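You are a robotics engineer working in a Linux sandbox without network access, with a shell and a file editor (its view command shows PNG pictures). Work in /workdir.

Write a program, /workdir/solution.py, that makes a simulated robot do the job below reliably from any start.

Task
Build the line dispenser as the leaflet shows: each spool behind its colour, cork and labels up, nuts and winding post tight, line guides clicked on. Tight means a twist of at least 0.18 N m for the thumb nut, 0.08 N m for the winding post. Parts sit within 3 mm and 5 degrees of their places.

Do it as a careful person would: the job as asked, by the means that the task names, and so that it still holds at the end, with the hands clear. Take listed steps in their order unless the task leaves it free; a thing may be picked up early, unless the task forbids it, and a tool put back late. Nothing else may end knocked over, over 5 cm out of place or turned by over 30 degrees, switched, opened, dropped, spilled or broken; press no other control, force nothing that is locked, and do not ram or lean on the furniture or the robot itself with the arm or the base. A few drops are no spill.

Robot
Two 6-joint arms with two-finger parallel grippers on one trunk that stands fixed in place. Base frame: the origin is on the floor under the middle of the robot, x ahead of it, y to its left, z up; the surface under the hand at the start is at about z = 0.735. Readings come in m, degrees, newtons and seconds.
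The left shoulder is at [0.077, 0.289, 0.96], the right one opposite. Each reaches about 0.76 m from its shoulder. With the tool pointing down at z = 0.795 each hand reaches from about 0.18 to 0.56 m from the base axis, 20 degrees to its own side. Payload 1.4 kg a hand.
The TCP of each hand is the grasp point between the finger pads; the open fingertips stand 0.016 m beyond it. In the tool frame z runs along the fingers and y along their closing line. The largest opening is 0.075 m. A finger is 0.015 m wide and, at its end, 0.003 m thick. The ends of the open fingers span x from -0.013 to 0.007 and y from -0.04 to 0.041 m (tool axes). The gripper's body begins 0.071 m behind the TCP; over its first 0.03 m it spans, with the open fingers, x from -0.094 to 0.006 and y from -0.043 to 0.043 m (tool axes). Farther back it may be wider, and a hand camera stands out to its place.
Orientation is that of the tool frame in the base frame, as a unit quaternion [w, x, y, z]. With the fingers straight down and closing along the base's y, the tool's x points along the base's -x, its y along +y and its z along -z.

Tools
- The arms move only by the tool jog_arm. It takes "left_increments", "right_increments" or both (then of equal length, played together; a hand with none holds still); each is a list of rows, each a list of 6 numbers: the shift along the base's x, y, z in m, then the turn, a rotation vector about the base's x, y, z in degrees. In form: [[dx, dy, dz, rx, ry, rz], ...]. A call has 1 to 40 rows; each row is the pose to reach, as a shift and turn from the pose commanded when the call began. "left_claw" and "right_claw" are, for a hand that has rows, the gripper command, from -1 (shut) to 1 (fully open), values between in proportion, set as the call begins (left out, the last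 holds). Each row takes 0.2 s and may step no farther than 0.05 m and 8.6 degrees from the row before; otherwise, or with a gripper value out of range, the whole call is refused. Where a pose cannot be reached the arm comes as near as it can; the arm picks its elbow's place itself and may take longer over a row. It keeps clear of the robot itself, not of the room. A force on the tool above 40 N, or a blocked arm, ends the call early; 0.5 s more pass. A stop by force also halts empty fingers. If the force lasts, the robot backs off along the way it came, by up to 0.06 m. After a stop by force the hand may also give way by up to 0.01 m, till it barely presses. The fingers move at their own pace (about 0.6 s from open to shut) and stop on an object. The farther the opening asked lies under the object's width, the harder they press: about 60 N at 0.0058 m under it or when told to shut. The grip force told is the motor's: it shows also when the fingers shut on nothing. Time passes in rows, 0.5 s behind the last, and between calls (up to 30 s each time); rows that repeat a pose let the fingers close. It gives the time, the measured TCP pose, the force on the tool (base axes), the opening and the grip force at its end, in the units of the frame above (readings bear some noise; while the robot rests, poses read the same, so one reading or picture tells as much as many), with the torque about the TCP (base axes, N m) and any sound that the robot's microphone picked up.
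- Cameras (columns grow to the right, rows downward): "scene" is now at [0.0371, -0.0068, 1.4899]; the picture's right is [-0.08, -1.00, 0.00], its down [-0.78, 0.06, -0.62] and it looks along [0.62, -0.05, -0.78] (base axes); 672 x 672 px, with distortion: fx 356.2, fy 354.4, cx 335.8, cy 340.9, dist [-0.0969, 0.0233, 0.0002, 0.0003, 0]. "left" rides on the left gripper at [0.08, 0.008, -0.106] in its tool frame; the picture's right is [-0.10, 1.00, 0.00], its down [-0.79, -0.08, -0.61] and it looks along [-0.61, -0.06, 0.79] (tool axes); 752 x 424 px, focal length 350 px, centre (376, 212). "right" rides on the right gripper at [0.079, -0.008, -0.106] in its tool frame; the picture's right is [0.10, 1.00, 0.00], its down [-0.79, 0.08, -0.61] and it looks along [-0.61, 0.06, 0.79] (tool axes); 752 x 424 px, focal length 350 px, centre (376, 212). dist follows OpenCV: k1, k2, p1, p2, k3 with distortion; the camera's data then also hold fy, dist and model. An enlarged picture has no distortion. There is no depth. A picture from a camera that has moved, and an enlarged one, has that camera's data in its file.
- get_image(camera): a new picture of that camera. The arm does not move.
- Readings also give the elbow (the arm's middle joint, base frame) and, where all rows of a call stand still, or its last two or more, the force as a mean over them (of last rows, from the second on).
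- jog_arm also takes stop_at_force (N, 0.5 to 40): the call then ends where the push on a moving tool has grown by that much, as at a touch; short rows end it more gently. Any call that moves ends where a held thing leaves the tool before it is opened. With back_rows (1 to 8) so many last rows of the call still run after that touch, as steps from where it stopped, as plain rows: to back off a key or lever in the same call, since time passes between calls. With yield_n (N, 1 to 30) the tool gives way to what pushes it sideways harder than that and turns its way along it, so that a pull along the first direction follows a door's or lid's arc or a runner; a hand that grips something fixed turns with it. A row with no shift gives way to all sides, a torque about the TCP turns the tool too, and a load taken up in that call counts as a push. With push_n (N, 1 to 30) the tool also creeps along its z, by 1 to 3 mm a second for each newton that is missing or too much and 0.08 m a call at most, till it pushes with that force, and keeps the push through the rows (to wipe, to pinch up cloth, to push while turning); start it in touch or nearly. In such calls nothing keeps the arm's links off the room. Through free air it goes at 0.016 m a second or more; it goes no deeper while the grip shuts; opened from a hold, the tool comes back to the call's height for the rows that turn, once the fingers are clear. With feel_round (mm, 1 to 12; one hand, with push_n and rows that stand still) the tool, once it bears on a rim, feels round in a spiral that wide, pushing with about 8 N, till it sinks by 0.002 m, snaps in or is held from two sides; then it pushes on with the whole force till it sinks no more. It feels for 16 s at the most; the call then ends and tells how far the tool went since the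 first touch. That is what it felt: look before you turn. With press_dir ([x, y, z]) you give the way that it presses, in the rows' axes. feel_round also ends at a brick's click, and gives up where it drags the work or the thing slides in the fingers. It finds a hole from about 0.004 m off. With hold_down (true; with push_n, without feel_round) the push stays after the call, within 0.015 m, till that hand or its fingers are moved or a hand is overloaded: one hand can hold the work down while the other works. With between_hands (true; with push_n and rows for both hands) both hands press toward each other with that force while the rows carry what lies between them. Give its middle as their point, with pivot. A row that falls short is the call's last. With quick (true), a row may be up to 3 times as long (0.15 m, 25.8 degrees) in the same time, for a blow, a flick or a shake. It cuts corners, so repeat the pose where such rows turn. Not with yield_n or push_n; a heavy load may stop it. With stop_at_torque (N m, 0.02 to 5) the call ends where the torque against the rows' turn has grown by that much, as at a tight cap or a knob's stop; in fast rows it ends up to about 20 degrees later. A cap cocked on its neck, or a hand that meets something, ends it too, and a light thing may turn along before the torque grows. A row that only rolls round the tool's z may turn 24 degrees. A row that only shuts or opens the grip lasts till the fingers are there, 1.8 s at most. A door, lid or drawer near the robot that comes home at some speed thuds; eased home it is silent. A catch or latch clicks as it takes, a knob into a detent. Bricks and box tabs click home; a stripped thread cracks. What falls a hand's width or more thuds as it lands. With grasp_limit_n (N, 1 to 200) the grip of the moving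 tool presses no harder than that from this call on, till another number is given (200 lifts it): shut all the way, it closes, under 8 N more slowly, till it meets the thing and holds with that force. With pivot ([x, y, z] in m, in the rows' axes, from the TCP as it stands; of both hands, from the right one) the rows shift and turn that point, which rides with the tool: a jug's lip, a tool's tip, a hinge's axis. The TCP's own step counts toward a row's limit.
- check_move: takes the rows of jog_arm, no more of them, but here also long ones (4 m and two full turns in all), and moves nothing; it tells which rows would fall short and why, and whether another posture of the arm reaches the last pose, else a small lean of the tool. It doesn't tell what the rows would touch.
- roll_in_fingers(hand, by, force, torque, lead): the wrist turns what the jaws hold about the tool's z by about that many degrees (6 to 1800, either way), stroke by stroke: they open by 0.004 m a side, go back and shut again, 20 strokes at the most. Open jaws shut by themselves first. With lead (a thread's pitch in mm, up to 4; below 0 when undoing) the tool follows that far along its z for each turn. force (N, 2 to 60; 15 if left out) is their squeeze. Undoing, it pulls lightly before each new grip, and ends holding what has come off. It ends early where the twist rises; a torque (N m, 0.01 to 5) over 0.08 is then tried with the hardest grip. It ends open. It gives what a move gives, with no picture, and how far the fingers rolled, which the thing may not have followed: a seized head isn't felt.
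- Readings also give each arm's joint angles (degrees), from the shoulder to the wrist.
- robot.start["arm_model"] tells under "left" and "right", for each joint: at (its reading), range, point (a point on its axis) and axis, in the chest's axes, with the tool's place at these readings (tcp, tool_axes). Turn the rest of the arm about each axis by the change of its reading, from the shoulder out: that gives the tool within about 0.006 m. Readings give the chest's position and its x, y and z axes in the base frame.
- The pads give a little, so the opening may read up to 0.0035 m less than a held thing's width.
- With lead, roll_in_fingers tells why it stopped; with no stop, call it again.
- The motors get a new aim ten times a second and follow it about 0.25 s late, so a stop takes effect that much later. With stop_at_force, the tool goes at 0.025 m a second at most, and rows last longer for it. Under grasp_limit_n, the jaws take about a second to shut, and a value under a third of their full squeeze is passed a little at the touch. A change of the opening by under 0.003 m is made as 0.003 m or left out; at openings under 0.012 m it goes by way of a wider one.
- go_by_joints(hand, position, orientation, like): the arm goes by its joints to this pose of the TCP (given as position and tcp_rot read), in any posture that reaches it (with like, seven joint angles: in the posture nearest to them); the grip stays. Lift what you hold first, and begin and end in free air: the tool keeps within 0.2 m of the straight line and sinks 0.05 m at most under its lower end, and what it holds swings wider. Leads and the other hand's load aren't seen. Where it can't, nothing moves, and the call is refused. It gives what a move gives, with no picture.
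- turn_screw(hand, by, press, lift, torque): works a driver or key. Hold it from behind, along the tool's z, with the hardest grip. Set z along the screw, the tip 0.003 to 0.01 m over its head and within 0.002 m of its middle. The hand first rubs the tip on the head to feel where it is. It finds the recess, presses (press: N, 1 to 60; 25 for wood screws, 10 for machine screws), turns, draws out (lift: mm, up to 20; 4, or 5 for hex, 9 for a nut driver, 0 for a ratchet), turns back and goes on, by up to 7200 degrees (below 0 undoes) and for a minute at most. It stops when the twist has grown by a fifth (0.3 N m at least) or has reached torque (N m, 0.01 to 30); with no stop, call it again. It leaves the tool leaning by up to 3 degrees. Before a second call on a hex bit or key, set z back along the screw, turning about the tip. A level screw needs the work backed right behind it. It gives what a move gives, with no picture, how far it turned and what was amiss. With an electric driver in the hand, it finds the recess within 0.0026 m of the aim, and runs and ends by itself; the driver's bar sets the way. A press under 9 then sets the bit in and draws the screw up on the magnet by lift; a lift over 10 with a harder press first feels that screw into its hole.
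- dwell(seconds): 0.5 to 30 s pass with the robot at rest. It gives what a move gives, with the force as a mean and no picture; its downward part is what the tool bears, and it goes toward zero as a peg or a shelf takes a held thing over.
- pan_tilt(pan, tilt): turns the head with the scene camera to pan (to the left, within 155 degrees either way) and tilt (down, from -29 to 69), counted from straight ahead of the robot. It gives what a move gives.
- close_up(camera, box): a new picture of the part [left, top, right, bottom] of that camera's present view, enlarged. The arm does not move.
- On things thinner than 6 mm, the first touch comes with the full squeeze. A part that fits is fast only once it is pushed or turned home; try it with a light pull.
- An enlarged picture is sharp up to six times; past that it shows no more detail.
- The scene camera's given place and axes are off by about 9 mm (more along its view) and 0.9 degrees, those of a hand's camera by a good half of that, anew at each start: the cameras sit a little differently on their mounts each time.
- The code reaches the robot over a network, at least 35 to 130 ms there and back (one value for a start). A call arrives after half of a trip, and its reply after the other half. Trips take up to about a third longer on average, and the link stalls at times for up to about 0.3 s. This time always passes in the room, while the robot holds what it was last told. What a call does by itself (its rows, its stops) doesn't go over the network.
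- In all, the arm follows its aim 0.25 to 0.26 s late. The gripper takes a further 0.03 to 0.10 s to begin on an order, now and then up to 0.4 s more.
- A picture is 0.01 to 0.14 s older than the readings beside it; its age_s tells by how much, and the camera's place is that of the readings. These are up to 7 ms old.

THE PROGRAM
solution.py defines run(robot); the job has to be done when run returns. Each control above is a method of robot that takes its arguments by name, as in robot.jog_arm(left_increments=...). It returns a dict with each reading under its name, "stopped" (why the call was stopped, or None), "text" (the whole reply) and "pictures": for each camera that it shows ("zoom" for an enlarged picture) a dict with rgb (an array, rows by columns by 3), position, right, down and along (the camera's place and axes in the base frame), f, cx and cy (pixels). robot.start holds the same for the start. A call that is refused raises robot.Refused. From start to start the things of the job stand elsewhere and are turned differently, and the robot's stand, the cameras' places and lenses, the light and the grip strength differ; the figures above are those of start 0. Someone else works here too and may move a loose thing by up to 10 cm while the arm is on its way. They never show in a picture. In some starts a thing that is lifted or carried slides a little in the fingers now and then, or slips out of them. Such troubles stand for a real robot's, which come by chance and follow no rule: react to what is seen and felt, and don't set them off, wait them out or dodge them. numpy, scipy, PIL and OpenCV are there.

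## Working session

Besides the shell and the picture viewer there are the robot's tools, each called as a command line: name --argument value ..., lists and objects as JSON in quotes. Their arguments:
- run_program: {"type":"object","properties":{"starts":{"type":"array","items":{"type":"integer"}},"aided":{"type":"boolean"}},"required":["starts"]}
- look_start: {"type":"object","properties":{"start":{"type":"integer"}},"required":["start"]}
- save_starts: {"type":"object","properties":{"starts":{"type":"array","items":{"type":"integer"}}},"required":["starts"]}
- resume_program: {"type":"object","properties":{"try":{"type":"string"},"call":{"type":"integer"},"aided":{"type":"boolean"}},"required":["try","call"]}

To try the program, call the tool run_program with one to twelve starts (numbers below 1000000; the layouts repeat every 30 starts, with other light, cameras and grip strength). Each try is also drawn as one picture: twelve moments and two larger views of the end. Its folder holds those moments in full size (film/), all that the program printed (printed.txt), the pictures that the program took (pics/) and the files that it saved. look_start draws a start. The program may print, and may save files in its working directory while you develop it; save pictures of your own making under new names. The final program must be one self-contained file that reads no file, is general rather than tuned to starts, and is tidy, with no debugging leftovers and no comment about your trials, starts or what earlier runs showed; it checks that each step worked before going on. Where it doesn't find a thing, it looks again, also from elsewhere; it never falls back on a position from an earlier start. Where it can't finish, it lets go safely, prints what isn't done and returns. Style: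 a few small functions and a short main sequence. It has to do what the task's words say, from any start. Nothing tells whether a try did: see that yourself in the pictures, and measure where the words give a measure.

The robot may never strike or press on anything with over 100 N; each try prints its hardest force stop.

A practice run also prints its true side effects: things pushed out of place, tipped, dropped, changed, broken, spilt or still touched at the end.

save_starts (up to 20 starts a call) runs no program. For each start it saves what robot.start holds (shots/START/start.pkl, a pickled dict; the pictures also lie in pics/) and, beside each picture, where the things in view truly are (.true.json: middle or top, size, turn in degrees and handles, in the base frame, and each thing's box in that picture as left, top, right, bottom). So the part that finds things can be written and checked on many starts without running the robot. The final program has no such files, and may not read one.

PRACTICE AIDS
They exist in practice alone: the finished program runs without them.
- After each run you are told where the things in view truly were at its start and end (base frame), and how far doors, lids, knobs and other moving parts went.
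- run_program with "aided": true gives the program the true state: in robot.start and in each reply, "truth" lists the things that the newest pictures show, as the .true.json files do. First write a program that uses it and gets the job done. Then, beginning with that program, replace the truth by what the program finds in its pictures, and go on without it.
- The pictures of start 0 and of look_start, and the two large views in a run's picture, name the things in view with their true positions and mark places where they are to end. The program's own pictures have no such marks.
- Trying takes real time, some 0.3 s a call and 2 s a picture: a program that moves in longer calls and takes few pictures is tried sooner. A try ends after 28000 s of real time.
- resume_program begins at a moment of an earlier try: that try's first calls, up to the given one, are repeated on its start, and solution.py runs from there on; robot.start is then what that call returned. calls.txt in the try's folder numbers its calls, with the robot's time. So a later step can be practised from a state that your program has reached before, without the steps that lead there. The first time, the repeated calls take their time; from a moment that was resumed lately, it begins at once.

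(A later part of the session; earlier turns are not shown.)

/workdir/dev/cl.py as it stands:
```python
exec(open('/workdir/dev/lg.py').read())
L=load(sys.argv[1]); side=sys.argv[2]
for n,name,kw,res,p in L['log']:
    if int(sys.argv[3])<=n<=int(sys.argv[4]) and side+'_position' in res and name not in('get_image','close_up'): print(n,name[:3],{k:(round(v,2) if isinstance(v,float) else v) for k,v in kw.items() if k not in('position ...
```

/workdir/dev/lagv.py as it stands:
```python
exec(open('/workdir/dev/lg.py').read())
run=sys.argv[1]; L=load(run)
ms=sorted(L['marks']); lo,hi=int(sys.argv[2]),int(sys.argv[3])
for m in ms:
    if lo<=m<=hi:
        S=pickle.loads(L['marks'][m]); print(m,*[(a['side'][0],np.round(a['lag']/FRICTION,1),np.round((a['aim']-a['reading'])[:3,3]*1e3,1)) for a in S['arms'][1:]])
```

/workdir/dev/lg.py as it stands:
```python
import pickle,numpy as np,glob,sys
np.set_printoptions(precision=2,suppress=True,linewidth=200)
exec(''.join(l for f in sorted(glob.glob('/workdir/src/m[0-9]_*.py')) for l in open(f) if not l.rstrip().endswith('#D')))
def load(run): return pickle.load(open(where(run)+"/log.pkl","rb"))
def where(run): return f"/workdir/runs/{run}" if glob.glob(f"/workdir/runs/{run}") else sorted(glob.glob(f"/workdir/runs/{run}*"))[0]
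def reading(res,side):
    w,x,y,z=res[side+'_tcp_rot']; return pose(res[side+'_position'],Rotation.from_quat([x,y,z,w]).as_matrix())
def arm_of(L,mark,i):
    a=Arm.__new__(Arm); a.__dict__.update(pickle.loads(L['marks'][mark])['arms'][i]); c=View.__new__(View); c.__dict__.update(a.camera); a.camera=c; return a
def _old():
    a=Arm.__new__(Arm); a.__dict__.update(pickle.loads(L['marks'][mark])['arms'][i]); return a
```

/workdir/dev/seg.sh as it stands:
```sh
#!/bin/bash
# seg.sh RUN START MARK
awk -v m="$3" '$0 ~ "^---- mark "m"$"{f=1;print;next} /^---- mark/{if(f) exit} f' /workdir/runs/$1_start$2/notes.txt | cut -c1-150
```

```bash
cd /workdir; sed -i "s/for a in S\['arms'\]\[1:\]/for a in S['arms']/; s/,np.round((a\['aim'\]-a\['reading'\])\[:3,3\]\*1e3,1)//" dev/lagv.py; python dev/lagv.py 039_start316 500 1200 | tr -d "arry()'" | uniq -f1; python dev/cl.py 039_start316 left 1112 1128; dev/seg.sh 039 305 551 | grep -E "MOVE|off|held" | cut -c1-100;  python dev/lagv.py 039_start305 500 620 | tr -d "arry()'" | uniq -f1
```

```text
569 l, [1.5, 0.8, 0.6, 0.6, 1. , 1.2] , [0.9, 0.9, 0.5, 1.1, 1. , 1.1]
596 l, [1.5, 0.8, 0.6, 0.6, 1. , 1.2] , [1. , 0.9, 0.5, 1. , 1. , 1.3]
623 l, [1.2, 0.8, 0.6, 1. , 0.9, 1. ] , [1. , 0.9, 0.5, 1. , 1. , 1.3]
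732 l, [1.4, 0.8, 0.6, 0.8, 1.2, 1.1] , [1. , 0.9, 0.5, 1. , 1. , 1.3]
757 l, [1.4, 0.8, 0.6, 0.8, 1.2, 1.1] , [0.8, 0.9, 0.5, 1.1, 1. , 1.1]
784 l, [1.3, 1.1, 0.2, 0.6, 1.1, 0.8] , [0.8, 0.9, 0.5, 1.1, 1. , 1.1]
893 l, [1.3, 1. , 0.7, 0.8, 1.1, 1. ] , [0.8, 0.9, 0.5, 1.1, 1. , 1.1]
919 l, [1.3, 1. , 0.7, 0.8, 1.1, 1. ] , [0.9, 1. , 0.4, 0.5, 1. , 0.9]
947 l, [1.3, 0.9, 0.3, 0.6, 1. , 1.1] , [0.9, 1. , 0.4, 0.5, 1. , 0.9]
972 l, [1.3, 0.9, 0.3, 0.6, 1. , 1.1] , [0.8, 0.9, 0.7, 0.6, 0.9, 1. ]
1007 l, [1.4, 0.8, 0.4, 0.6, 1.2, 0.8] , [0.8, 0.9, 0.7, 0.6, 0.9, 1. ]
1031 l, [1.4, 0.8, 0.4, 0.6, 1.2, 0.8] , [0.9, 0.9, 0.7, 0.8, 1. , 1.2]
1082 l, [1. , 0.7, 0.8, 1. , 0.7, 0.7] , [0.9, 0.9, 0.7, 0.8, 1. , 1.2]
1108 l, [1. , 0.7, 0.8, 1. , 0.7, 0.7] , [1.2, 1. , 0.6, 0.5, 1.1, 1. ]
1173 l, [1.3, 0.9, 0.9, 1.2, 1.1, 1.1] , [1.2, 1. , 0.6, 0.5, 1.1, 1. ]
1112 go_ {'hand': 'left'} [190.3 527.3 945.4] 0.0751 [1.2, 1.8, 1.8] None None
1113 jog {'left_claw': 0.07} [ 321.1 -107.7  878.1] 0.04 [-4.4, 6.7, -1.8] None None
1115 jog {} [ 338.3 -136.5  843.7] 0.04 [-4.8, 7.9, -0.9] None None
1116 jog {} [ 342.  -131.2  824.9] 0.04 [5.0, -8.3, 0.1] None None
1118 jog {} [ 342.4 -133.7  828.8] 0.04 [1.9, -3.9, 0.2] None None
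1120 jog {} [ 342.7 -135.3  796.6] 0.04 [4.0, -5.5, -0.7] None None
1121 jog {} [ 340.2 -130.2  781. ] 0.04 [-2.6, 3.3, 1.2] None None
1122 jog {} [ 342.2 -132.4  794.8] 0.04 [1.2, -1.4, -1.7] None None
1123 jog {} [ 341.3 -132.   784.7] 0.04 [-4.4, 7.6, 0.1] None None
1124 jog {'grasp_limit_n': 40, 'left_claw': -1.0} [ 342.6 -134.2  785.3] 0.0119 [-2.0, 2.3, 1.2] None None
1125 jog {} [ 341.9 -132.9  805.3] 0.0119 [0.5, 0.1, -1.1] None None
1126 jog {} [445.8 172.8 825. ] 0.0119 [3.5, -1.3, -1.1] None None
SCENE -0.6 [351. -60.] -56.0 8 of 8 offset [-7.22  4.05  0.  ] t=1024.1 call=554 pics=182
MOVE mount right spool brown [397. 116.] 51 tilt 15 spool brown [68. 28.] 85
  off [ 2.32 -2.1   1.3 ] [ 0.06  0.08 -0.09]
  off [0.18 0.54 2.22] [ 0.4  -0.15  0.03]
held [ 1.59 -0.47 26.03] w 0.0516 T [0.411, -0.104, 0.842] tilt 1
  off [-4.97 -2.03  7.59] [-0.36  0.03 -0.23]
  off [-7.11 -1.18  4.39] [-0.33  0.28 -0.12]
  off [-3.23 -0.85  4.52] [ 0.03 -0.12 -0.07]
  off [-0.97 -0.23  8.8 ] [ 0.2  -0.31  0.08]
  off [ 2.47  1.   10.19] [ 0.53 -1.08  0.1 ]
  off [4.83 2.94 9.66] [ 0.96 -1.53 -0.22]
  off [9.27 4.48 1.69] [ 0.88 -1.68 -0.27]
  off [7.52 4.45 2.2 ] [ 1.03 -1.4  -0.26]
528 l, [1.1, 0.9, 0.5, 0.8, 1. , 0.7] , [1.1, 1. , 0.8, 0.9, 1. , 1.2]
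551 l, [1.1, 0.9, 0.7, 0.7, 1. , 0.9] , [1.1, 1. , 0.8, 0.9, 1. , 1.2]
598 l, [1.1, 0.9, 0.7, 0.7, 1. , 0.9] , [1.4, 2.1, 2.4, 1.2, 0.9, 1. ]
```

```bash
cd /workdir; dev/seg.sh 039 305 551 | grep -E "^base|spool|held|down" | cut -c1-130 | head -12; dev/seg.sh 039 305 598 | cut -c1-130; dev/seg.sh 039 305 351 | cut -c1-130;  dev/seg.sh 039 303 351 | cut -c1-130 | tail -6; python dev/kv.py 039_start305 565-572 kind=base cols=3 w=500
```

```text
MOVE mount right spool brown [397. 116.] 51 tilt 15 spool brown [68. 28.] 85
spool score 0.9 90 moved [-2.02 -0.31  2.82] [-0.31 -0.06  0.09]
spool score 0.9 95 moved [-2.34  1.87 -0.  ] [-0.5   0.12  0.01]
spool score 0.85 93 moved [-0.06  0.36 -0.22] [-0.5   0.18  0.04]
base 39 [341.31 -63.02] -53.14 lean [0.58 0.7 ] sag -9.42
spool score 0.69 93 moved [1.57 0.34 0.88] [-0.05 -0.39  0.01]
  face spool 0.2 0.0208
held [ 1.59 -0.47 26.03] w 0.0516 T [0.411, -0.104, 0.842] tilt 1
base 42 [345.93 -61.54] -52.92 lean [0.58 0.71] sag -0.0277
base 40 [352.66 -60.32] -52.89 lean [0.59 0.71] sag 5.67
base 38 [356.28 -59.73] -52.9 lean [0.58 0.7 ] sag 9.61
base 39 [359.52 -59.25] -52.91 lean [0.59 0.71] sag 13.89
---- mark 598
SCENE -0.6 [351. -60.] -56.0 8 of 8 offset [-7.22  4.05  0.  ] t=1115.8 call=601 pics=198
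MOVE inspect right spool brown [68. 28.] 0
MISS the picture does not agree with the readings
---- mark 351
SCENE -0.6 [351. -63.] -56.0 9 of 9 offset [-8.22  2.07 -0.  ] t=580.8 call=354 pics=107
MOVE rake left spool yellow [785. 317.] 0 60 90 [-0.11 -0.   -0.  ]
spool score 0.86 77 moved [ 11.96   4.   -10.02] [ 2.45 -0.6  -1.73]
spool score 0.68 73 moved [ 6.11 -4.59 -4.36] [ 2.3  -0.42  0.16]
  off [-2.77  4.34 14.41] [-0.23 -0.87  0.28]
spool score 0.32 62 moved [-6.14  4.17 -4.7 ] [-0.24 -1.45  0.01]
spool score 0.68 66 moved [  2.87  -0.16 -12.23] [ 0.88 -0.98  0.07]
MISS the picture does not agree with the readings
nut score 0.74 88 moved [-1.51 -0.42  0.61] [-1.07  0.78 -0.01]
nut score 0.78 88 moved [-1.32 -0.51  0.04] [-0.44 -0.18  0.  ]
  off [-1.31  6.31  6.33] [-1.19 -0.51  0.19]
nut score 0.74 86 moved [ 0.96 -2.52  1.21] [-1.54  0.36  0.04]
nut score 0.79 91 moved [ 1.35 -1.06  2.26] [-0.77 -0.36  0.04]
MISS the picture does not agree with the readings
2
```

View /workdir/pics/a.png

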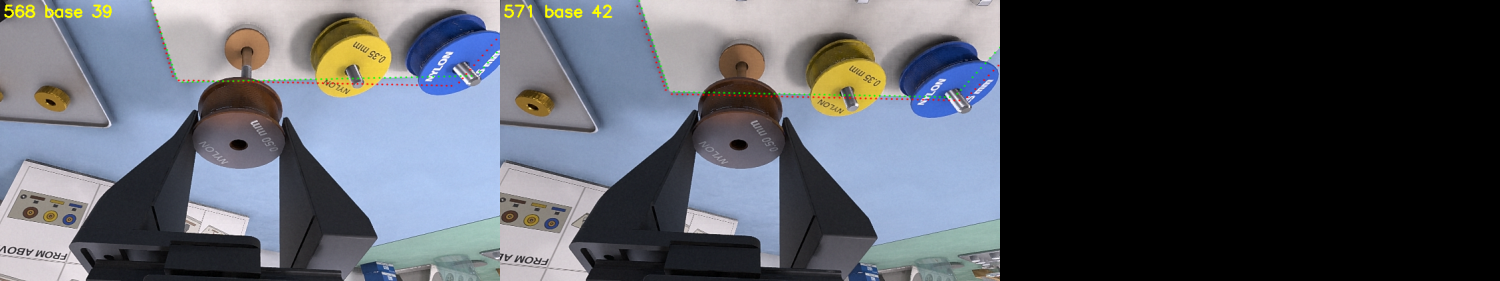

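```bash
pgrep -f cache.py; cd /workdir/src; wc -l m*.py; cat m0_head.py m1_kin.py m2_arm.py
```

```text
9486
9487
  143 m0_head.py
   40 m1_kin.py
  198 m2_arm.py
  298 m3_vision.py
  217 m4_survey.py
  310 m5_plan.py
  440 m6_skills.py
  101 m7_main.py
   14 mk.py
 1761 total
"""Builds the line dispenser with two soft arms.

The head camera surveys the table before every step. The base is first drawn to where
the hands can stand upright over its pins, and parts that lie too far are fetched nearer.
Each part is then guided onto its pin by the hand's own camera, in the leaflet's order.
Lengths are in m, angles in degrees; a pose is a 4 x 4 matrix in the base frame.
"""
from collections import Counter, namedtuple
from contextlib import suppress
from functools import cached_property, lru_cache
from itertools import product

import cv2
import numpy as np
from numpy.linalg import inv, norm
from scipy.ndimage import distance_transform_edt, maximum_filter1d
from scipy.optimize import least_squares
from scipy.spatial.transform import Rotation

UP = np.array([0., 0., 1.])
TABLE, BASE_TOP = .735, .747                # heights of the table and of the top of the base
CRUISE = .85                                # height of the empty hand's TCP on its ways
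TRUNK = .17                                 # x in front of which the hands have to stay

# The base in its own frame: origin in the middle of its top, labels toward -y.
BASE_HALF = np.array([.14, .065])
SLOTS = dict(blue=-.092, yellow=-.012, brown=.068)
LABEL_HALF, LABEL_Y = .028, (-.0497, -.03685)
SPINDLE_Y, PEG_Y, STUD = .028, -.0241, (.1204, -.036)

# width, height: size. hold: how far over its foot the fingertips end. squeeze: grip in N.
# Heights over the base: of the top of its pin, of its foot when put on (rest) and when home (seat).
Kind = namedtuple('Kind', 'width height hold squeeze pin rest seat', defaults=(0, 0, 0))
KINDS = dict(disc=Kind(.038, .010, .0025, 25, .056, 0, 0),
             spool=Kind(.053, .028, .010, 40, .056, .010, .010),
             nut=Kind(.028, .016, .005, 30, .056, .045, .038),
             guide=Kind(.018, .033, .010, 60, .0095, 0, 0),
             post=Kind(.020, .062, .034, 40, .011, .004, 0),
             spindle=Kind(.008, .056, .014, 60))
# Profiles of the parts in mm: radius and height, from the foot to the top.
PROFILES = dict(disc=[(5.3, 0), (19, 0), (19, 10), (5.3, 10)],
                spool=[(5.3, 0), (26.6, 0), (26.6, 2), (23.5, 2), (23.5, 26), (26.6, 26), (26.6, 28), (5.3, 28)],
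                nut=[(5.2, 0), (7.8, 0), (7.8, 5.4), (14, 5.4), (14, 16), (5.2, 16)],
                post=[(10, 0), (10, 23), (6.8, 26), (5.5, 61)],
                guide=[(8, 0), (8, 22), (4, 32)])
# A way to lie fallen: the kind of part, how far it is tipped over and turned about its own axis,
# the point of that axis where it is gripped, as counted from its foot, and the height of this point.
Fall = namedtuple('Fall', 'kind tip twist middle level')
FALLS = {}
FACED = 'disc', 'spool', 'nut'                      # flat parts, which can lie on either face
ROUND = {*FACED, 'post', 'spindle'}
TIGHT = dict(nut=.22, post=.12)                     # twists in N m at which turning stops
Part = namedtuple('Part', 'kind colour pose')       # the pose is that of its foot


class Miss(Exception):
    """A step did not work out; the table has to be looked at again."""


# ---------------------------------------------------------------- geometry

def rot(v):
    return cv2.Rodrigues(np.radians(np.asarray(v, float)))[0]


def rvec(R):
    return Rotation.from_matrix(R).as_rotvec(degrees=True)


def unit(v):
    return v / norm(v, axis=-1, keepdims=True)


def wrap(angle, full=360):
    return (angle + full / 2) % full - full / 2


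def heading(v):
    return np.degrees(np.arctan2(v[..., 1], v[..., 0]))


def pose(p, R=np.eye(3)):
    T = np.eye(4)
    T[:3, :3], T[:3, 3] = R, p
    return T


def upright(p, yaw=0):
    return pose(p, rot(UP * yaw))


def raised(T, height):
    return pose(UP * height) @ T


def apply(T, points):
    return np.asarray(points) @ T[:3, :3].T + T[:3, 3]


def facing(yaw, tilt=0):
    """Tool axes with the fingers down, their tips tilted toward the direction yaw."""
    return rot(UP * yaw) @ rot([0, 180 - tilt, 0])


def fallen(kind, tip, twist=0):
    """The name of a way in which a part may lie, which serves as a kind of its own."""
    return f'{kind} tipped by {tip} degrees' + (' on its back' if twist else '') if tip else kind


def enter_falls():
    for kind, middle in dict(disc=.005, spool=.022, nut=.0107, guide=.014, post=.034).items():
        radii, heights = np.transpose(PROFILES[kind]) / 1e3
        for tip in [*range(20, 170, 10), 180] if kind in FACED else range(20, 120, 10):
            grip = KINDS[kind].height - middle if kind == 'spool' and tip > 110 else middle     # by the upper flange
            across, along = radii * np.sin(np.radians(tip)), (heights - grip) * np.cos(np.radians(tip))
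            level = np.max(across - along)
            for twist in (0, 90) if kind == 'guide' else (0,):
                name = fallen(kind, tip, twist)
                FALLS[name] = Fall(kind, tip, twist, grip, level)
                KINDS[name] = KINDS[kind]._replace(height=level + np.max(across + along), hold=max(.0025, level - .008))
    ROUND.update(fallen(kind, 180) for kind in FACED)


enter_falls()


def lie(kind):
    """The pose of a part's foot, in a frame on the table whose x points the way that it has fallen."""
    if kind not in FALLS:
        return np.eye(4)
    fall = FALLS[kind]
    return pose(UP * fall.level, rot([0, fall.tip, 0])) @ upright(-UP * fall.middle, fall.twist)


def sort_of(part):
    """What a part or a home is, whichever way it lies; only spools go by colour."""
    kind = FALLS[part.kind].kind if part.kind in FALLS else part.kind
    return kind, part.colour if kind == 'spool' else ''


def grid(xs, ys, zs=(0,)):
    return np.stack(np.meshgrid(xs, ys, zs, indexing='ij'), -1).reshape(-1, 3)


# ---------------------------------------------------------------- the arm

SHOULDERS = np.array([[.06, .3, .96], [.06, -.3, .96]])       # left, right
# Each joint: its axis, and its place in the frame of the joint before it.
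JOINT_AXES = np.eye(3)[[2, 1, 1, 1, 0, 2]]
JOINT_PLACES = np.array([[0, 0, 0], [.02, 0, 0], [0, 0, .264], [-.06, 0, .245], [0, 0, .074], [0, 0, 0]])
TCP = np.array([.044, 0, .1663])
LOWEST = np.array([-110, -80, 33, -84, -80, -112])
HIGHEST = np.array([110, 112, 168, 78, 80, 112])
STIFFNESS = np.radians([80, 80, 80, 10, 10, 10])        # N m per degree
FRICTION = np.array([.33, 1.35, .8, .6, .68, .55])      # degrees by which a joint trails its aim
RUN_UP = np.array([1.5, 4.5, 3.5, 2.8, 2.2, 2.2])       # degrees that take up this slack for certain


def forward(shoulder, q):
    """Pose of the TCP and its Jacobian at the joint angles q."""
    p, R, places, axes = shoulder, np.eye(3), [], []
    for axis, place, angle in zip(JOINT_AXES, JOINT_PLACES, q):
        p, R = p + R @ place, R @ rot(axis * angle)
        places.append(p)
        axes.append(R @ axis)
    p = p + R @ TCP
    return pose(p, R), np.vstack([np.cross(axes, p - places).T, np.transpose(axes)])


def inverse(shoulder, T):
    """Joint angles for a pose of the TCP; the elbow is nearly straight where it is too far."""
    wrist = apply(T, -TCP) - shoulder
    turn = heading(wrist)
    R = rot(-UP * turn) @ T[:3, :3]
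    pitch = np.arctan2(R[0, 2], R[2, 2]) % (2 * np.pi)
    x, z = np.array([norm(wrist[:2]) - JOINT_PLACES[1, 0], wrist[2]]) \
        - JOINT_PLACES[4, 2] * np.array([np.sin(pitch), np.cos(pitch)])
    upper, fore = norm(JOINT_PLACES[2:4], axis=1)
    bend = np.arccos(np.clip((x * x + z * z - upper ** 2 - fore ** 2) / (2 * upper * fore), -1, .985))
    lift = np.arctan2(x, z) - np.arctan2(fore * np.sin(bend), upper + fore * np.cos(bend))
    bend -= np.arctan2(JOINT_PLACES[3, 0], JOINT_PLACES[3, 2])
    return np.r_[turn, np.degrees([lift, bend, pitch - lift - bend, -np.arcsin(R[1, 2]),
                                   np.arctan2(R[1, 0], R[1, 1])])]


class Arm:
    """One arm, with what its camera has shown about the errors of its readings.

    reading: the TCP as the motors tell it. aim: as commanded. hand: as it is believed to be.
    load: the part that it carries, with the pose that this had on the table. held: its pose in the tool frame.
    """

    def __init__(self, robot, side, shoulder):
        self.robot, self.side, self.shoulder = robot, side, shoulder
        self.lean, self.lean_doubt, self.sag, self.camera_error = np.zeros(3), .1, 0., np.eye(4)
        self.lag, self.astray, self.load, self.held = FRICTION.copy(), False, None, None
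        self.read(robot.start)
        self.camera = View(robot.start['pictures'][side], inv(self.reading))      # in the tool frame
        self.aim_anew()

    def read(self, reply):
        self.reply = reply
        w, x, y, z = reply[self.side + '_tcp_rot']
        self.reading = pose(reply[self.side + '_position'], Rotation.from_quat([x, y, z, w]).as_matrix())
        self.q = inverse(self.shoulder, self.reading)
        self.width, self.text = reply[self.side + '_width'], reply['text']
        self.snapped = 'snap' in str(reply.get('heard'))

    def azimuth(self, T):
        return heading(T[:3, 3] - self.shoulder)

    def radius(self, T):
        return norm(T[:2, 3] - self.shoulder[:2])

    def corrected(self, T, sign=1):
        """The true pose for a reading; with sign -1, the reading for a true pose."""
        pivot = T @ pose([-TCP[0], 0, 0])
        R = rot(sign * rot(UP * self.azimuth(pivot)) @ self.lean) @ T[:3, :3]
        return pose(pivot[:3, 3] + sign * self.sag * UP + TCP[0] * R[:, 0], R)

    @property
    def hand(self):
        return self.corrected(self.reading)

    def level(self, T, height, lean=False):
        """Learns from a thing seen at T that truly stands level at this height; returns its pose."""
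        held, before = inv(self.hand) @ T, (self.lean, self.sag)
        if lean:
            self.lean = self.lean + rot(-UP * self.azimuth(self.hand)) @ np.degrees(np.cross(T[:3, 2], UP))
        self.sag += height - (self.hand @ held)[2, 3]
        if abs(self.sag) > .02 or norm(self.lean) > 10:
            self.lean, self.sag = before
            raise Miss('the picture does not agree with the readings')
        T = self.hand @ held
        return upright(T[:3, 3], heading(T[:3, 0]))

    def joints(self, T):
        return inverse(self.shoulder, self.corrected(T, -1))

    def slack(self, T):
        """How far the joint that is nearest to the end of its range stays from it, with the hand at T."""
        q = self.joints(T)
        return min(np.min(q - LOWEST), np.min(HIGHEST - q))

    def nearest(self, T):
        """The pose T, with the fingers tilted outward as far as it takes to reach it."""
        for tilt in range(0, 45, 3):
            tilted = pose(T[:3, 3], rot(rot(UP * self.azimuth(T)) @ [0, -tilt, 0]) @ T[:3, :3])
            if self.slack(tilted) > 0:
                return tilted
        return T

    def look(self, closely_at=None):
        """A view through the hand's camera, or an enlarged one round a point in the tool frame."""
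        if closely_at is None:
            picture = self.robot.get_image(camera=self.side)['pictures'][self.side]
        else:
            middle = np.clip(self.camera.pixels(closely_at), 100, np.array(self.camera.rgb.shape[1::-1]) - 100)
            box = np.int32(np.r_[middle - 100, middle + 100]).tolist()
            picture = self.robot.close_up(camera=self.side, box=box)['pictures']['zoom']
        return View(picture, self.hand @ self.camera_error @ inv(self.reading))

    def play(self, poses, opening=None, **options):
        """Runs through these aims. Returns whether that ended early at a twist or by feel, as was asked."""
        if opening is not None:
            options[self.side + '_claw'] = float(np.clip(opening / .0375 - 1, -1, 1))
        for first in range(0, len(poses), 40):
            rows = poses[first:first + 40]
            options[self.side + '_increments'] = [
                np.r_[T[:3, 3] - self.aim[:3, 3], rvec(T[:3, :3] @ self.aim[:3, :3].T)].tolist() for T in rows]
            self.read(self.robot.jog_arm(**options))
            self.aim = rows[-1]
            if self.reply['stopped'] or 'out of reach' in self.text or 'feel_round' in options:
                self.aim, self.astray = self.reading, True
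                if 'left the tool' in self.text:
                    self.load = None
                    raise Miss('it has slipped out of the fingers')
                if 'torque grew' in self.text or 'feel_round' in options:
                    return True
                raise Miss(self.reply['stopped'] or 'a pose is out of reach')
        return False

    def aim_anew(self):
        """Makes the present pose the commanded one, which is known only roughly after a stop of either arm."""
        present = [list(self.reply[self.side + key]) for key in ('_position', '_tcp_rot', '_joint angles')]
        self.aim, self.astray = self.reading, False
        self.read(self.robot.go_by_joints(hand=self.side, **dict(zip(('position', 'orientation', 'like'), present))))

    def route(self, start, q, step=.035):
        """Aims that lead from the pose start to the joint angles q, evenly in height."""
        q0, end = inverse(self.shoulder, start), forward(self.shoulder, q)[0]
        slip = start[:3, 3] - forward(self.shoulder, q0)[0][:3, 3]

        def at(t):
            T = pose(slip * (1 - t)) @ forward(self.shoulder, q0 + (q - q0) * t)[0]
            return raised(T, start[2, 3] * (1 - t) + end[2, 3] * t - T[2, 3])

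        probes = [at(t) for t in np.linspace(0, 1, 7)]
        moves = [inv(a) @ b for a, b in zip(probes, probes[1:])]
        rows = int(6 * max(max(norm(T[:3, 3]) / step, norm(rvec(T[:3, :3])) / 7.5) for T in moves)) + 1
        return [at(t) for t in np.arange(1, rows + 1) / rows]

    def go(self, *goals, opening=None):
        poses = [self.aim]
        for T in goals:
            poses += self.route(poses[-1], np.clip(self.joints(self.nearest(T)), LOWEST - 3, HIGHEST + 2))
        self.play(poses[1:] + poses[-1:], opening)

    def travel(self, T, height=CRUISE, opening=None):
        """Goes up, and then over to the place above T."""
        self.go(*(raised(P, max(0, height - P[2, 3])) for P in (self.hand, T)), opening=opening)

    def shift(self, d, step=.008):
        rows = int(norm(d) / step) + 1
        self.play([pose(d * min(1, k / rows)) @ self.aim for k in range(1, rows + 2)])

    def downward(self, T):
        """Joint angles at T, and the way that each joint turns as the hand comes down there."""
        q = self.joints(T)
        way = np.where(q >= self.joints(raised(T, .01)), 1, -1)
        way[[0, 4, 5]] = 1
        return q, way

    def settle(self, T):
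        """Comes to T exactly: every joint arrives from a known side and is aimed past it by its lag."""
        q, way = self.downward(T)
        aim = q + way * self.lag
        run_up = [forward(self.shoulder, aim - way * RUN_UP * t)[0] for t in (1, .72, .5, .34, .22, .12, .05, 0, 0)]
        self.play(self.route(self.aim, aim - way * RUN_UP, .025) + run_up)
        self.lag += (np.clip(way * (aim - self.q), -FRICTION, 3 * FRICTION) - self.lag) / 2

    def creep(self, T):
        """Goes the short way to T, with every joint that has to turn aimed past its place by its lag."""
        q = self.joints(T)
        poses = self.route(self.aim, q + np.tanh((q - self.q) / .2) * self.lag, .008)
        self.play(poses + poses[-1:])

    def flex(self, q, force):
        """By how much the joints have to be aimed farther for the hand to push with this force."""
        return force @ forward(self.shoulder, q)[1][:3] / STIFFNESS

    def press(self, T, force):
        """Pushes straight down at T."""
        q, way = self.downward(T)
        poses = self.route(self.aim, q + way * self.lag + self.flex(q, -UP * force), .005)
        self.play(poses + poses[-1:])

    def glide(self, d, push=np.zeros(3), step=.01):
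        """Moves straight by d from where the hand truly is, allowing for friction and for a push."""
        aims = []
        for t in np.linspace(0, 1, int(norm(d) / step) + 2):
            q = inverse(self.shoulder, pose(d * t) @ self.reading)
            rates = np.linalg.solve(forward(self.shoulder, q)[1], np.r_[unit(d), 0, 0, 0])
            aims.append(q + np.tanh(2 * rates) * FRICTION + self.flex(q, push))
        self.play(self.route(self.aim, aims[0], .015) + [forward(self.shoulder, q)[0] for q in aims[1:]])

    def roll(self, angle, pace, sink=0, **options):
        """Turns the hand about the line of its fingers, clockwise as seen from above."""
        rows = int(abs(angle) / pace) + 1
        return self.play([raised(self.aim, -sink * min(1, 3 * t)) @ upright(0, angle * t)
                          for t in np.arange(1, rows + 1) / rows], **options)

    def shut(self, force):
        self.play([self.aim], 0, grasp_limit_n=force)

    def feel_in(self, force):
        """Presses down, feeling round for the hole."""
        self.play([self.aim], push_n=force, feel_round=4, press_dir=[0, 0, -1])

    def let_go(self, spare, rise):
        """Takes all strain off what is held, opens by so much and rises."""
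        self.load = None
        self.play(self.route(self.aim, self.q, .015))
        self.play([self.aim], self.width + spare)
        start = self.hand
        straight = next((h for h in (.035, .02) if self.slack(raised(start, h)) > -2), .01)
        self.glide(UP * min(rise, straight), step=.015)
        if rise > straight + .005:
            self.go(raised(start, rise))
        if self.astray:
            self.aim_anew()
```

```bash
cd /workdir/src; cat m3_vision.py
```

```text
# ---------------------------------------------------------------- pictures

def opponent(rgb):
    """Lightness, red over green and green over blue, all as logarithms."""
    log = np.log(rgb + 10)
    return np.stack([log.mean(-1), log[..., 0] - log[..., 1], log[..., 1] - log[..., 2]], -1)


def sample(image, pixels):
    flat = pixels.reshape(-1, pixels.shape[-2], 2).astype(np.float32)
    found = cv2.remap(image, flat, None, cv2.INTER_LINEAR, borderValue=(np.nan,) * 3)
    return found.reshape(pixels.shape[:-1] + image.shape[2:])


class View:
    """A picture without distortion, with the pose of its camera."""

    def __init__(self, picture, correction=np.eye(4)):
        axes = Rotation.from_matrix(np.transpose([picture[k] for k in ('right', 'down', 'along')]))
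        self.pose = correction @ pose(picture['position'], axes.as_matrix())
        self.eye = self.pose[:3, 3]
        self.f, self.centre = picture['f'], np.array([picture['cx'], picture['cy']]) - .5
        self.rgb = picture['rgb'].astype(np.float32)

    def pixels(self, points):
        seen = (points - self.eye) @ self.pose[:3, :3]
        return seen[..., :2] / np.maximum(seen[..., 2:], 1e-3) * self.f + self.centre

    def slope(self, points, directions):
        """The way that these directions run in the picture."""
        return unit(self.pixels(points + 1e-4 * directions) - self.pixels(points) + 1e-9)

    @cached_property
    def tint(self):
        """Colours relative to the blue of the table."""
        tint = opponent(cv2.GaussianBlur(self.rgb, (0, 0), 1))
        table = tint[::4, ::4].reshape(-1, 3)
        table = table[(table[:, 0] > 4.2) & np.all(abs(table[:, 1:] + .16) < .13, 1)]
        return tint - np.float32(np.median(table, 0) if len(table) > 50 else [5.1, -.12, -.13])

    @cached_property
    def grain(self):
        """Direction of the edges as a doubled angle, nearly of unit length where they are clear."""
        log = np.log(cv2.GaussianBlur(self.rgb, (0, 0), 1) + 25)
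        x, y = cv2.Sobel(log, -1, 1, 0) / 8, cv2.Sobel(log, -1, 0, 1) / 8
        grain = np.dstack([(x * x - y * y).mean(-1), (2 * x * y).mean(-1)])
        grain /= (x * x + y * y).mean(-1, keepdims=True) + .012 ** 2
        return cv2.GaussianBlur(grain, (0, 0), max(1, self.f / 700))

    def classes(self, points):
        """For each class of colour, which of the points show it."""
        light, red, yellow = np.moveaxis(sample(self.tint, self.pixels(points)), -1, 0)
        warm = red + yellow
        return dict(table=(warm < .13) & (warm > -.25) & (yellow < .12) & (light > -.9),
                    pale=(warm > .17) & (red < .26) & (yellow < .35) & (light > -.6),
                    grey=(warm > .12) & (warm < .3) & (light > -.9), blue=warm < -.3, yellow=(yellow > .62) & (red > .1),
                    brown=(red > .29) & (yellow < .62), black=light < -.8)


# ---------------------------------------------------------------- what things look like

# Points on edges, the way the edges run and their outward side; then the step in colour
# across them, how far it may be off, and whether they lie in shade, so that only the hue tells.
Edges = namedtuple('Edges', 'points along out step spread shaded', defaults=(0, 1e3, False))

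# Rims in mm: radius, height, and the cosine up to which they show, from the side of the eye.
RIMS = dict(disc=[(18.55, 10, -1), (18.96, 7.4, .35), (18.96, .35, .35), (5.33, 10, -1)],
            spool=[(26.6, 28, -1), (26.6, 0, .35), (26.6, 1.9, .75), (5.3, 28, -1)],
            nut=[(13.95, 15.4, -1), (13.45, 16, .75), (13.95, 5.4, .35), (5.15, 16, -1)],
            post=[(4.01, 61.9, -1), (5.52, 59.84, -.2), (8.95, 23.75, .3), (10.09, 0, .35)])
FLANKS = dict(post=[((6.25, 40), (5.52, 59.8)), ((10.09, 4), (10.09, 22))])    # from, to: radius, height
GUIDE_BODY, GUIDE_BEVEL, BASE_BEVEL = np.array([.01794, .014, .0223]), .00113, .0023
LABEL_STEPS = dict(blue=((-.5, -.35, -.5), (.2, .15, .18)), yellow=((-.3, .1, .8), (.2, .06, .3)),
                   brown=((-.75, .25, .18), (.25, .11, .14)))


def round_outline(kind, eye):
    points, along, toward = [], [], np.arctan2(eye[1], eye[0])
    for radius, height, least in RIMS[kind]:
        a = np.linspace(-np.pi, np.pi, 48 if radius > 8 else 24, endpoint=False)
        a = a[np.cos(a) >= least] + toward
        out = np.c_[np.cos(a), np.sin(a), 0 * a]
        points.append(out * radius + height * UP)
        along.append(np.cross(UP, out))
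    for foot, top in FLANKS.get(kind, ()):
        for a in toward + np.array([-1, 1]) * np.arccos(min(1, foot[0] / 1e3 / norm(eye[:2]))):
            points.append(np.linspace(foot, top, 14) @ [[np.cos(a), np.sin(a), 0], UP])
            along.append(np.tile(UP, (14, 1)))
    return np.vstack(points) / 1e3, np.vstack(along)


def profile_outline(kind, eye):
    """The rims and flanks of a round part that it does not hide itself, from whichever side it is seen."""
    profile, points, along = np.array(PROFILES[kind]), [], []
    for radius, height in profile:
        a = np.linspace(-np.pi, np.pi, int(radius * 2.5), endpoint=False)
        out = np.c_[np.cos(a), np.sin(a), 0 * a]
        points.append(out * radius + height * UP)
        along.append(np.cross(UP, out))
    for foot, top in zip(profile, profile[1:]):
        count = int((top[1] - foot[1]) / 1.5)
        for a in np.radians(heading(eye)) + np.array([-1, 1]) * np.arccos(min(1, foot[0] / 1e3 / norm(eye[:2]))):
            points.append(np.linspace(foot, top, count) @ [[np.cos(a), np.sin(a), 0], UP])
            along.append(np.tile(UP, (count, 1)))
    points, along = np.vstack(points), np.vstack(along)
    sight = unit(eye * 1e3 - points)
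    rays = points[:, None] + sight[:, None] * np.geomspace(1, 60, 40)[:, None]
    hidden = np.any(norm(rays[..., :2], axis=-1) < np.interp(rays[..., 2], *profile.T[::-1], 0, 0) - .2, 1)
    plain = ~hidden & (norm(np.cross(along, sight), axis=1) > .45)
    return points[plain] / 1e3, along[plain]


def guide_outline(eye):
    """The edges of the guide's body between a face that shows and one that does not, and of its eyelet."""
    middle, half = GUIDE_BODY * UP / 2, GUIDE_BODY / 2 - GUIDE_BEVEL
    points, along = [], []
    for corner in grid((-1, 0, 1), (-1, 0, 1), (-1, 0, 1)):
        if abs(corner).sum() == 2 and np.sum(corner * (eye - middle) > half) == 1:
            way = 1 - abs(corner)
            out = unit(np.cross(way, eye - middle - corner * half))
            points.append(middle + np.linspace(corner - way, corner + way, 16) * half
                          + GUIDE_BEVEL * out * np.sign(out @ corner))
            along.append(np.tile(way, (16, 1)))
    for a in range(-120, 121, 8):
        way, _, spoke = rot([0, a, 0]).T
        out = unit(np.cross(way, eye - .0273 * UP))
        points.append(.0273 * UP + .0044 * spoke + .0012 * out * np.sign(out @ spoke))
        along.append(way)
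    return np.vstack(points), np.vstack(along)


def rectangle(low, high, spacing):
    """Points along the sides of a level rectangle, and their outward directions."""
    corners = np.array([low, [high[0], low[1]], high, [low[0], high[1]], low]) @ np.eye(2, 3)
    points, out = [], []
    for a, b in zip(corners, corners[1:]):
        points.append(np.linspace(a, b, int(norm(b - a) / spacing) + 2)[1:-1])
        out.append(np.tile(np.cross(unit(b - a), UP), (len(points[-1]), 1)))
    return np.vstack(points), np.vstack(out)


def base_edges(eye):
    """The far sides of the base's top, the lower border of its near sides, and the borders of its labels."""
    points, out = rectangle(-BASE_HALF, BASE_HALF, .005)
    slant, along = np.sum((eye - points) * out, 1) / eye[2], np.cross(UP, out)
    far, near = slant < -.15, (slant > .05) & (np.arange(len(points)) % 2 == 0)
    bevel = (points - BASE_BEVEL * (out + UP))[far]
    across = unit(np.cross(along[far], eye - bevel))
    edges = [Edges(bevel + BASE_BEVEL * across, along[far], across, (.25, .13, .16), (.4, .06, .08)),
             Edges(points[near] - .007 * UP, along[near], out[near], (0, .13, .16), (.4, .06, .08), True)]
    for colour, x in SLOTS.items():
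        points, out = rectangle((x - LABEL_HALF, LABEL_Y[0]), (x + LABEL_HALF, LABEL_Y[1]), .0025)
        edges.append(Edges(points, np.cross(UP, out), out, *LABEL_STEPS[colour]))
    return edges


def edges_of(view, kind, T):
    """The edges that a thing at the pose T shows in this view, in its own frame."""
    eye = apply(inv(T), view.eye)
    if kind == 'base':
        return base_edges(eye)
    if kind in FALLS:
        kind, foot = FALLS[kind].kind, lie(kind)
        seen_from = apply(inv(foot), eye)
        points, along = guide_outline(seen_from) if kind == 'guide' else profile_outline(kind, seen_from)
        points, along = apply(foot, points), along @ foot[:3, :3].T
    else:
        points, along = guide_outline(eye) if kind == 'guide' else round_outline(kind, eye)
    return [Edges(points, along, unit(np.cross(along, eye - points)))]


# ---------------------------------------------------------------- finding and measuring

def match_base(view, T, span, turns):
    """Rough pose of the base within span of T, from the colours in the plane of its top."""
    cell = .002 if span < .1 else .003
    xs, shifts = np.arange(-.16, .16, cell), np.arange(-.16 - span, .16 + span, cell)
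    seen = view.classes(apply(T, grid(shifts, shifts)).reshape(len(shifts), -1, 3))
    best = -np.inf, T
    for turn in turns:
        x, y = (grid(xs, xs) @ rot(UP * turn)).T[:2].reshape(2, len(xs), -1)
        rim = np.maximum(abs(x) - BASE_HALF[0], abs(y) - BASE_HALF[1])
        labels = {colour: 4 * ((abs(x - at) < LABEL_HALF) & (y > LABEL_Y[0]) & (y < LABEL_Y[1]))
                  for colour, at in SLOTS.items()}
        weights = dict(labels, table=np.where(rim < 0, -1, .5 * (rim < .02)),
                       pale=np.where(rim < 0, .3, -1. * (rim < .02)) - sum(labels.values()) / 4)
        scores = sum(cv2.matchTemplate(np.float32(seen[k]), np.float32(w), cv2.TM_CCORR)
                     for k, w in weights.items())
        _, score, _, (j, i) = cv2.minMaxLoc(scores * cell ** 2)
        if score > best[0]:
            best = score, T @ upright([i * cell - span, j * cell - span, 0], turn)
    return best


def agreement(view, kind, T, shifts):
    """The outline of a part at T, and how well each point of it shows (up to 1) after each of these shifts."""
    edges = edges_of(view, kind, T)[0]
    points = apply(T, edges.points)
    x, y = view.slope(points, edges.along @ T[:3, :3].T).T
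    grain = np.nan_to_num(sample(view.grain, view.pixels(shifts[:, None] + points)))
    return points, grain[..., 0] * (y * y - x * x) - 2 * grain[..., 1] * x * y


def match_part(view, kind, T, span, turns=(0,), cell=.001):
    """Rough pose of a part within span of T, and how well its outline shows there (up to 1)."""
    steps = np.arange(-span, span + 1e-6, cell)
    shifts = grid(steps, steps) @ T[:3, :3].T
    best = -np.inf, T
    for turn in (0,) if kind in ROUND else turns:
        turned = T @ upright(0, turn)
        scores = agreement(view, kind, turned, shifts)[1].mean(1)
        if scores.max() > best[0]:
            best = scores.max(), pose(shifts[scores.argmax()]) @ turned
    return best


def evidence(view, kind, T):
    """A measure of the length of edges in the view that a part at T accounts for."""
    points, shown = agreement(view, kind, T, np.zeros((1, 3)))
    rays = unit(points - view.eye) * norm(T[:3, 3] - view.eye)
    crowd = np.exp(-(norm(rays[:, None] - rays, axis=-1) / .0022) ** 2 / 2).sum(1)
    return np.sum((shown[0] - .15) / crowd)


def trace(view, T, edges, reach):
    """Seeks each edge point across its edge: those found, their pixels and the edge's normals."""
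    points = apply(T, edges.points)
    along = view.slope(points, edges.along @ T[:3, :3].T)
    normal = along @ [[0, -1], [1, 0]]
    normal *= np.sign(np.sum(normal * view.slope(points, edges.out @ T[:3, :3].T), 1, keepdims=True))
    line = view.pixels(points)[:, None] + normal[:, None] * np.arange(-reach - 5, reach + 6)[:, None]
    profile = sum(sample(view.rgb, line + k * along[:, None]) for k in (-1, 0, 1)) / 3
    if edges.shaded:
        profile = 150 * (profile + 10) / (profile + 10).mean(-1, keepdims=True)
    at = [profile[:, k:k + 2 * reach + 1] for k in range(11)]
    inner, outer = sum(at[1:4]) / 3, sum(at[7:10]) / 3
    miss = np.sum(((opponent(inner) - opponent(outer) - edges.step) / edges.spread) ** 2, -1)
    contrast = norm(inner - outer, axis=-1) + 1e-3
    before, here, after = (np.sum((at[k - 1] - at[k + 1]) * (inner - outer), -1) / contrast for k in (4, 5, 6))
    crest = (miss < 7) & (here >= before) & (here >= after) & (here > contrast / 4)
    offsets = np.arange(-reach, reach + 1)
    score = np.where(crest, np.sqrt(abs(here)) * np.exp(-miss / 8 - (offsets / (reach + 1)) ** 2 / 2), 0)
    i = np.flatnonzero(score.max(1) > 0)
    k = score[i].argmax(1)
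    finer = (before - after)[i, k] / 2 / np.minimum((before - 2 * here + after)[i, k], -1e-6)
    return edges.points[i], line[i, k + 5] + normal[i] * finer[:, None], normal[i]


def fit(view, kind, guess, doubt, reaches):
    """Exact pose of a thing near the guess, and how many edge points bear it out.

    doubt: how far the guess may be off along, and (in radians) about, its own axes.
    """
    T, doubt = guess, np.asarray(doubt)
    for reach in reaches:
        found = [trace(view, T, edges, reach) for edges in edges_of(view, kind, T) if len(edges.points)]
        points, pixels, normals = map(np.concatenate, zip(*found))
        if len(points) < 10:
            return guess, 0
        for scale in np.geomspace(max(reach / 2, .8), max(reach / 8, .6), 5):
            seen = inv(view.pose) @ T
            X = apply(seen, points)
            miss = np.sum((view.pixels(apply(T, points)) - pixels) * normals, 1)
            pull = np.c_[normals, -np.sum(normals * X[:, :2], 1) / X[:, 2]] * view.f / X[:, 2:] @ seen[:3, :3]
            J = np.c_[pull, np.cross(points, pull)]
            weights = 1 / (scale + miss ** 2 / scale) ** 2
            moved = inv(guess) @ T
            step = -np.linalg.solve(J.T * weights @ J + np.diag(doubt ** -2), J.T @ (weights * miss)
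                                    + np.r_[moved[:3, 3], np.radians(rvec(moved[:3, :3]))] / doubt ** 2)
            T = T @ pose(step[:3], rot(np.degrees(step[3:])))
    return T, np.sum(abs(miss) < 1.5)


def tint_of(view, kind, T):
    """The middling colour of a part's top, or of its side where that tells more."""
    if kind in FALLS:
        width, height = KINDS[FALLS[kind].kind][:2]
        across = np.array([-.25, 0, .25]) * width
        points = apply(lie(kind), grid(across, across, np.array([.1, .3, .5]) * height))
    else:
        width, height = KINDS[kind][:2]
        radius, heights = dict(spool=(.45, (.3, .6, 1)), guide=(.3, (.3, .6)), post=(.1, (.2, .6))).get(kind, (.36, (1,)))
        a = np.radians(heading(apply(inv(T), view.eye)) + np.linspace(-1, 1, 12) * (60 if heights[0] < 1 else 165))
        points = np.vstack([np.c_[np.cos(a), np.sin(a), 0 * a] * radius * width + UP * height * h for h in heights])
    return np.median(np.nan_to_num(sample(view.tint, view.pixels(apply(T, points)))), 0)


def shows_top(view, kind, foot):
    """Whether the end of a disc, spool or nut that faces the camera looks like its top."""
    width, height = KINDS[kind][:2]
    end = height - .001 if apply(inv(foot), view.eye)[2] > 0 else .001
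    ring = np.vstack([np.outer(np.linspace(.25, .41, 12) * width, rot(UP * a)[:, 0]) for a in range(0, 360, 3)])
    pixels = view.pixels(apply(foot, ring + UP * end))
    edged = np.mean(norm(sample(view.grain, pixels), axis=-1) > .5)
    cork = np.mean(sample(view.tint, pixels)[:, 1:].sum(1) > .58)
    note('  face', kind, edged, cork)  #D
    return dict(disc=cork > .5, spool=edged > .1, nut=edged < .25)[kind]        # cork, lettering, no collar
```

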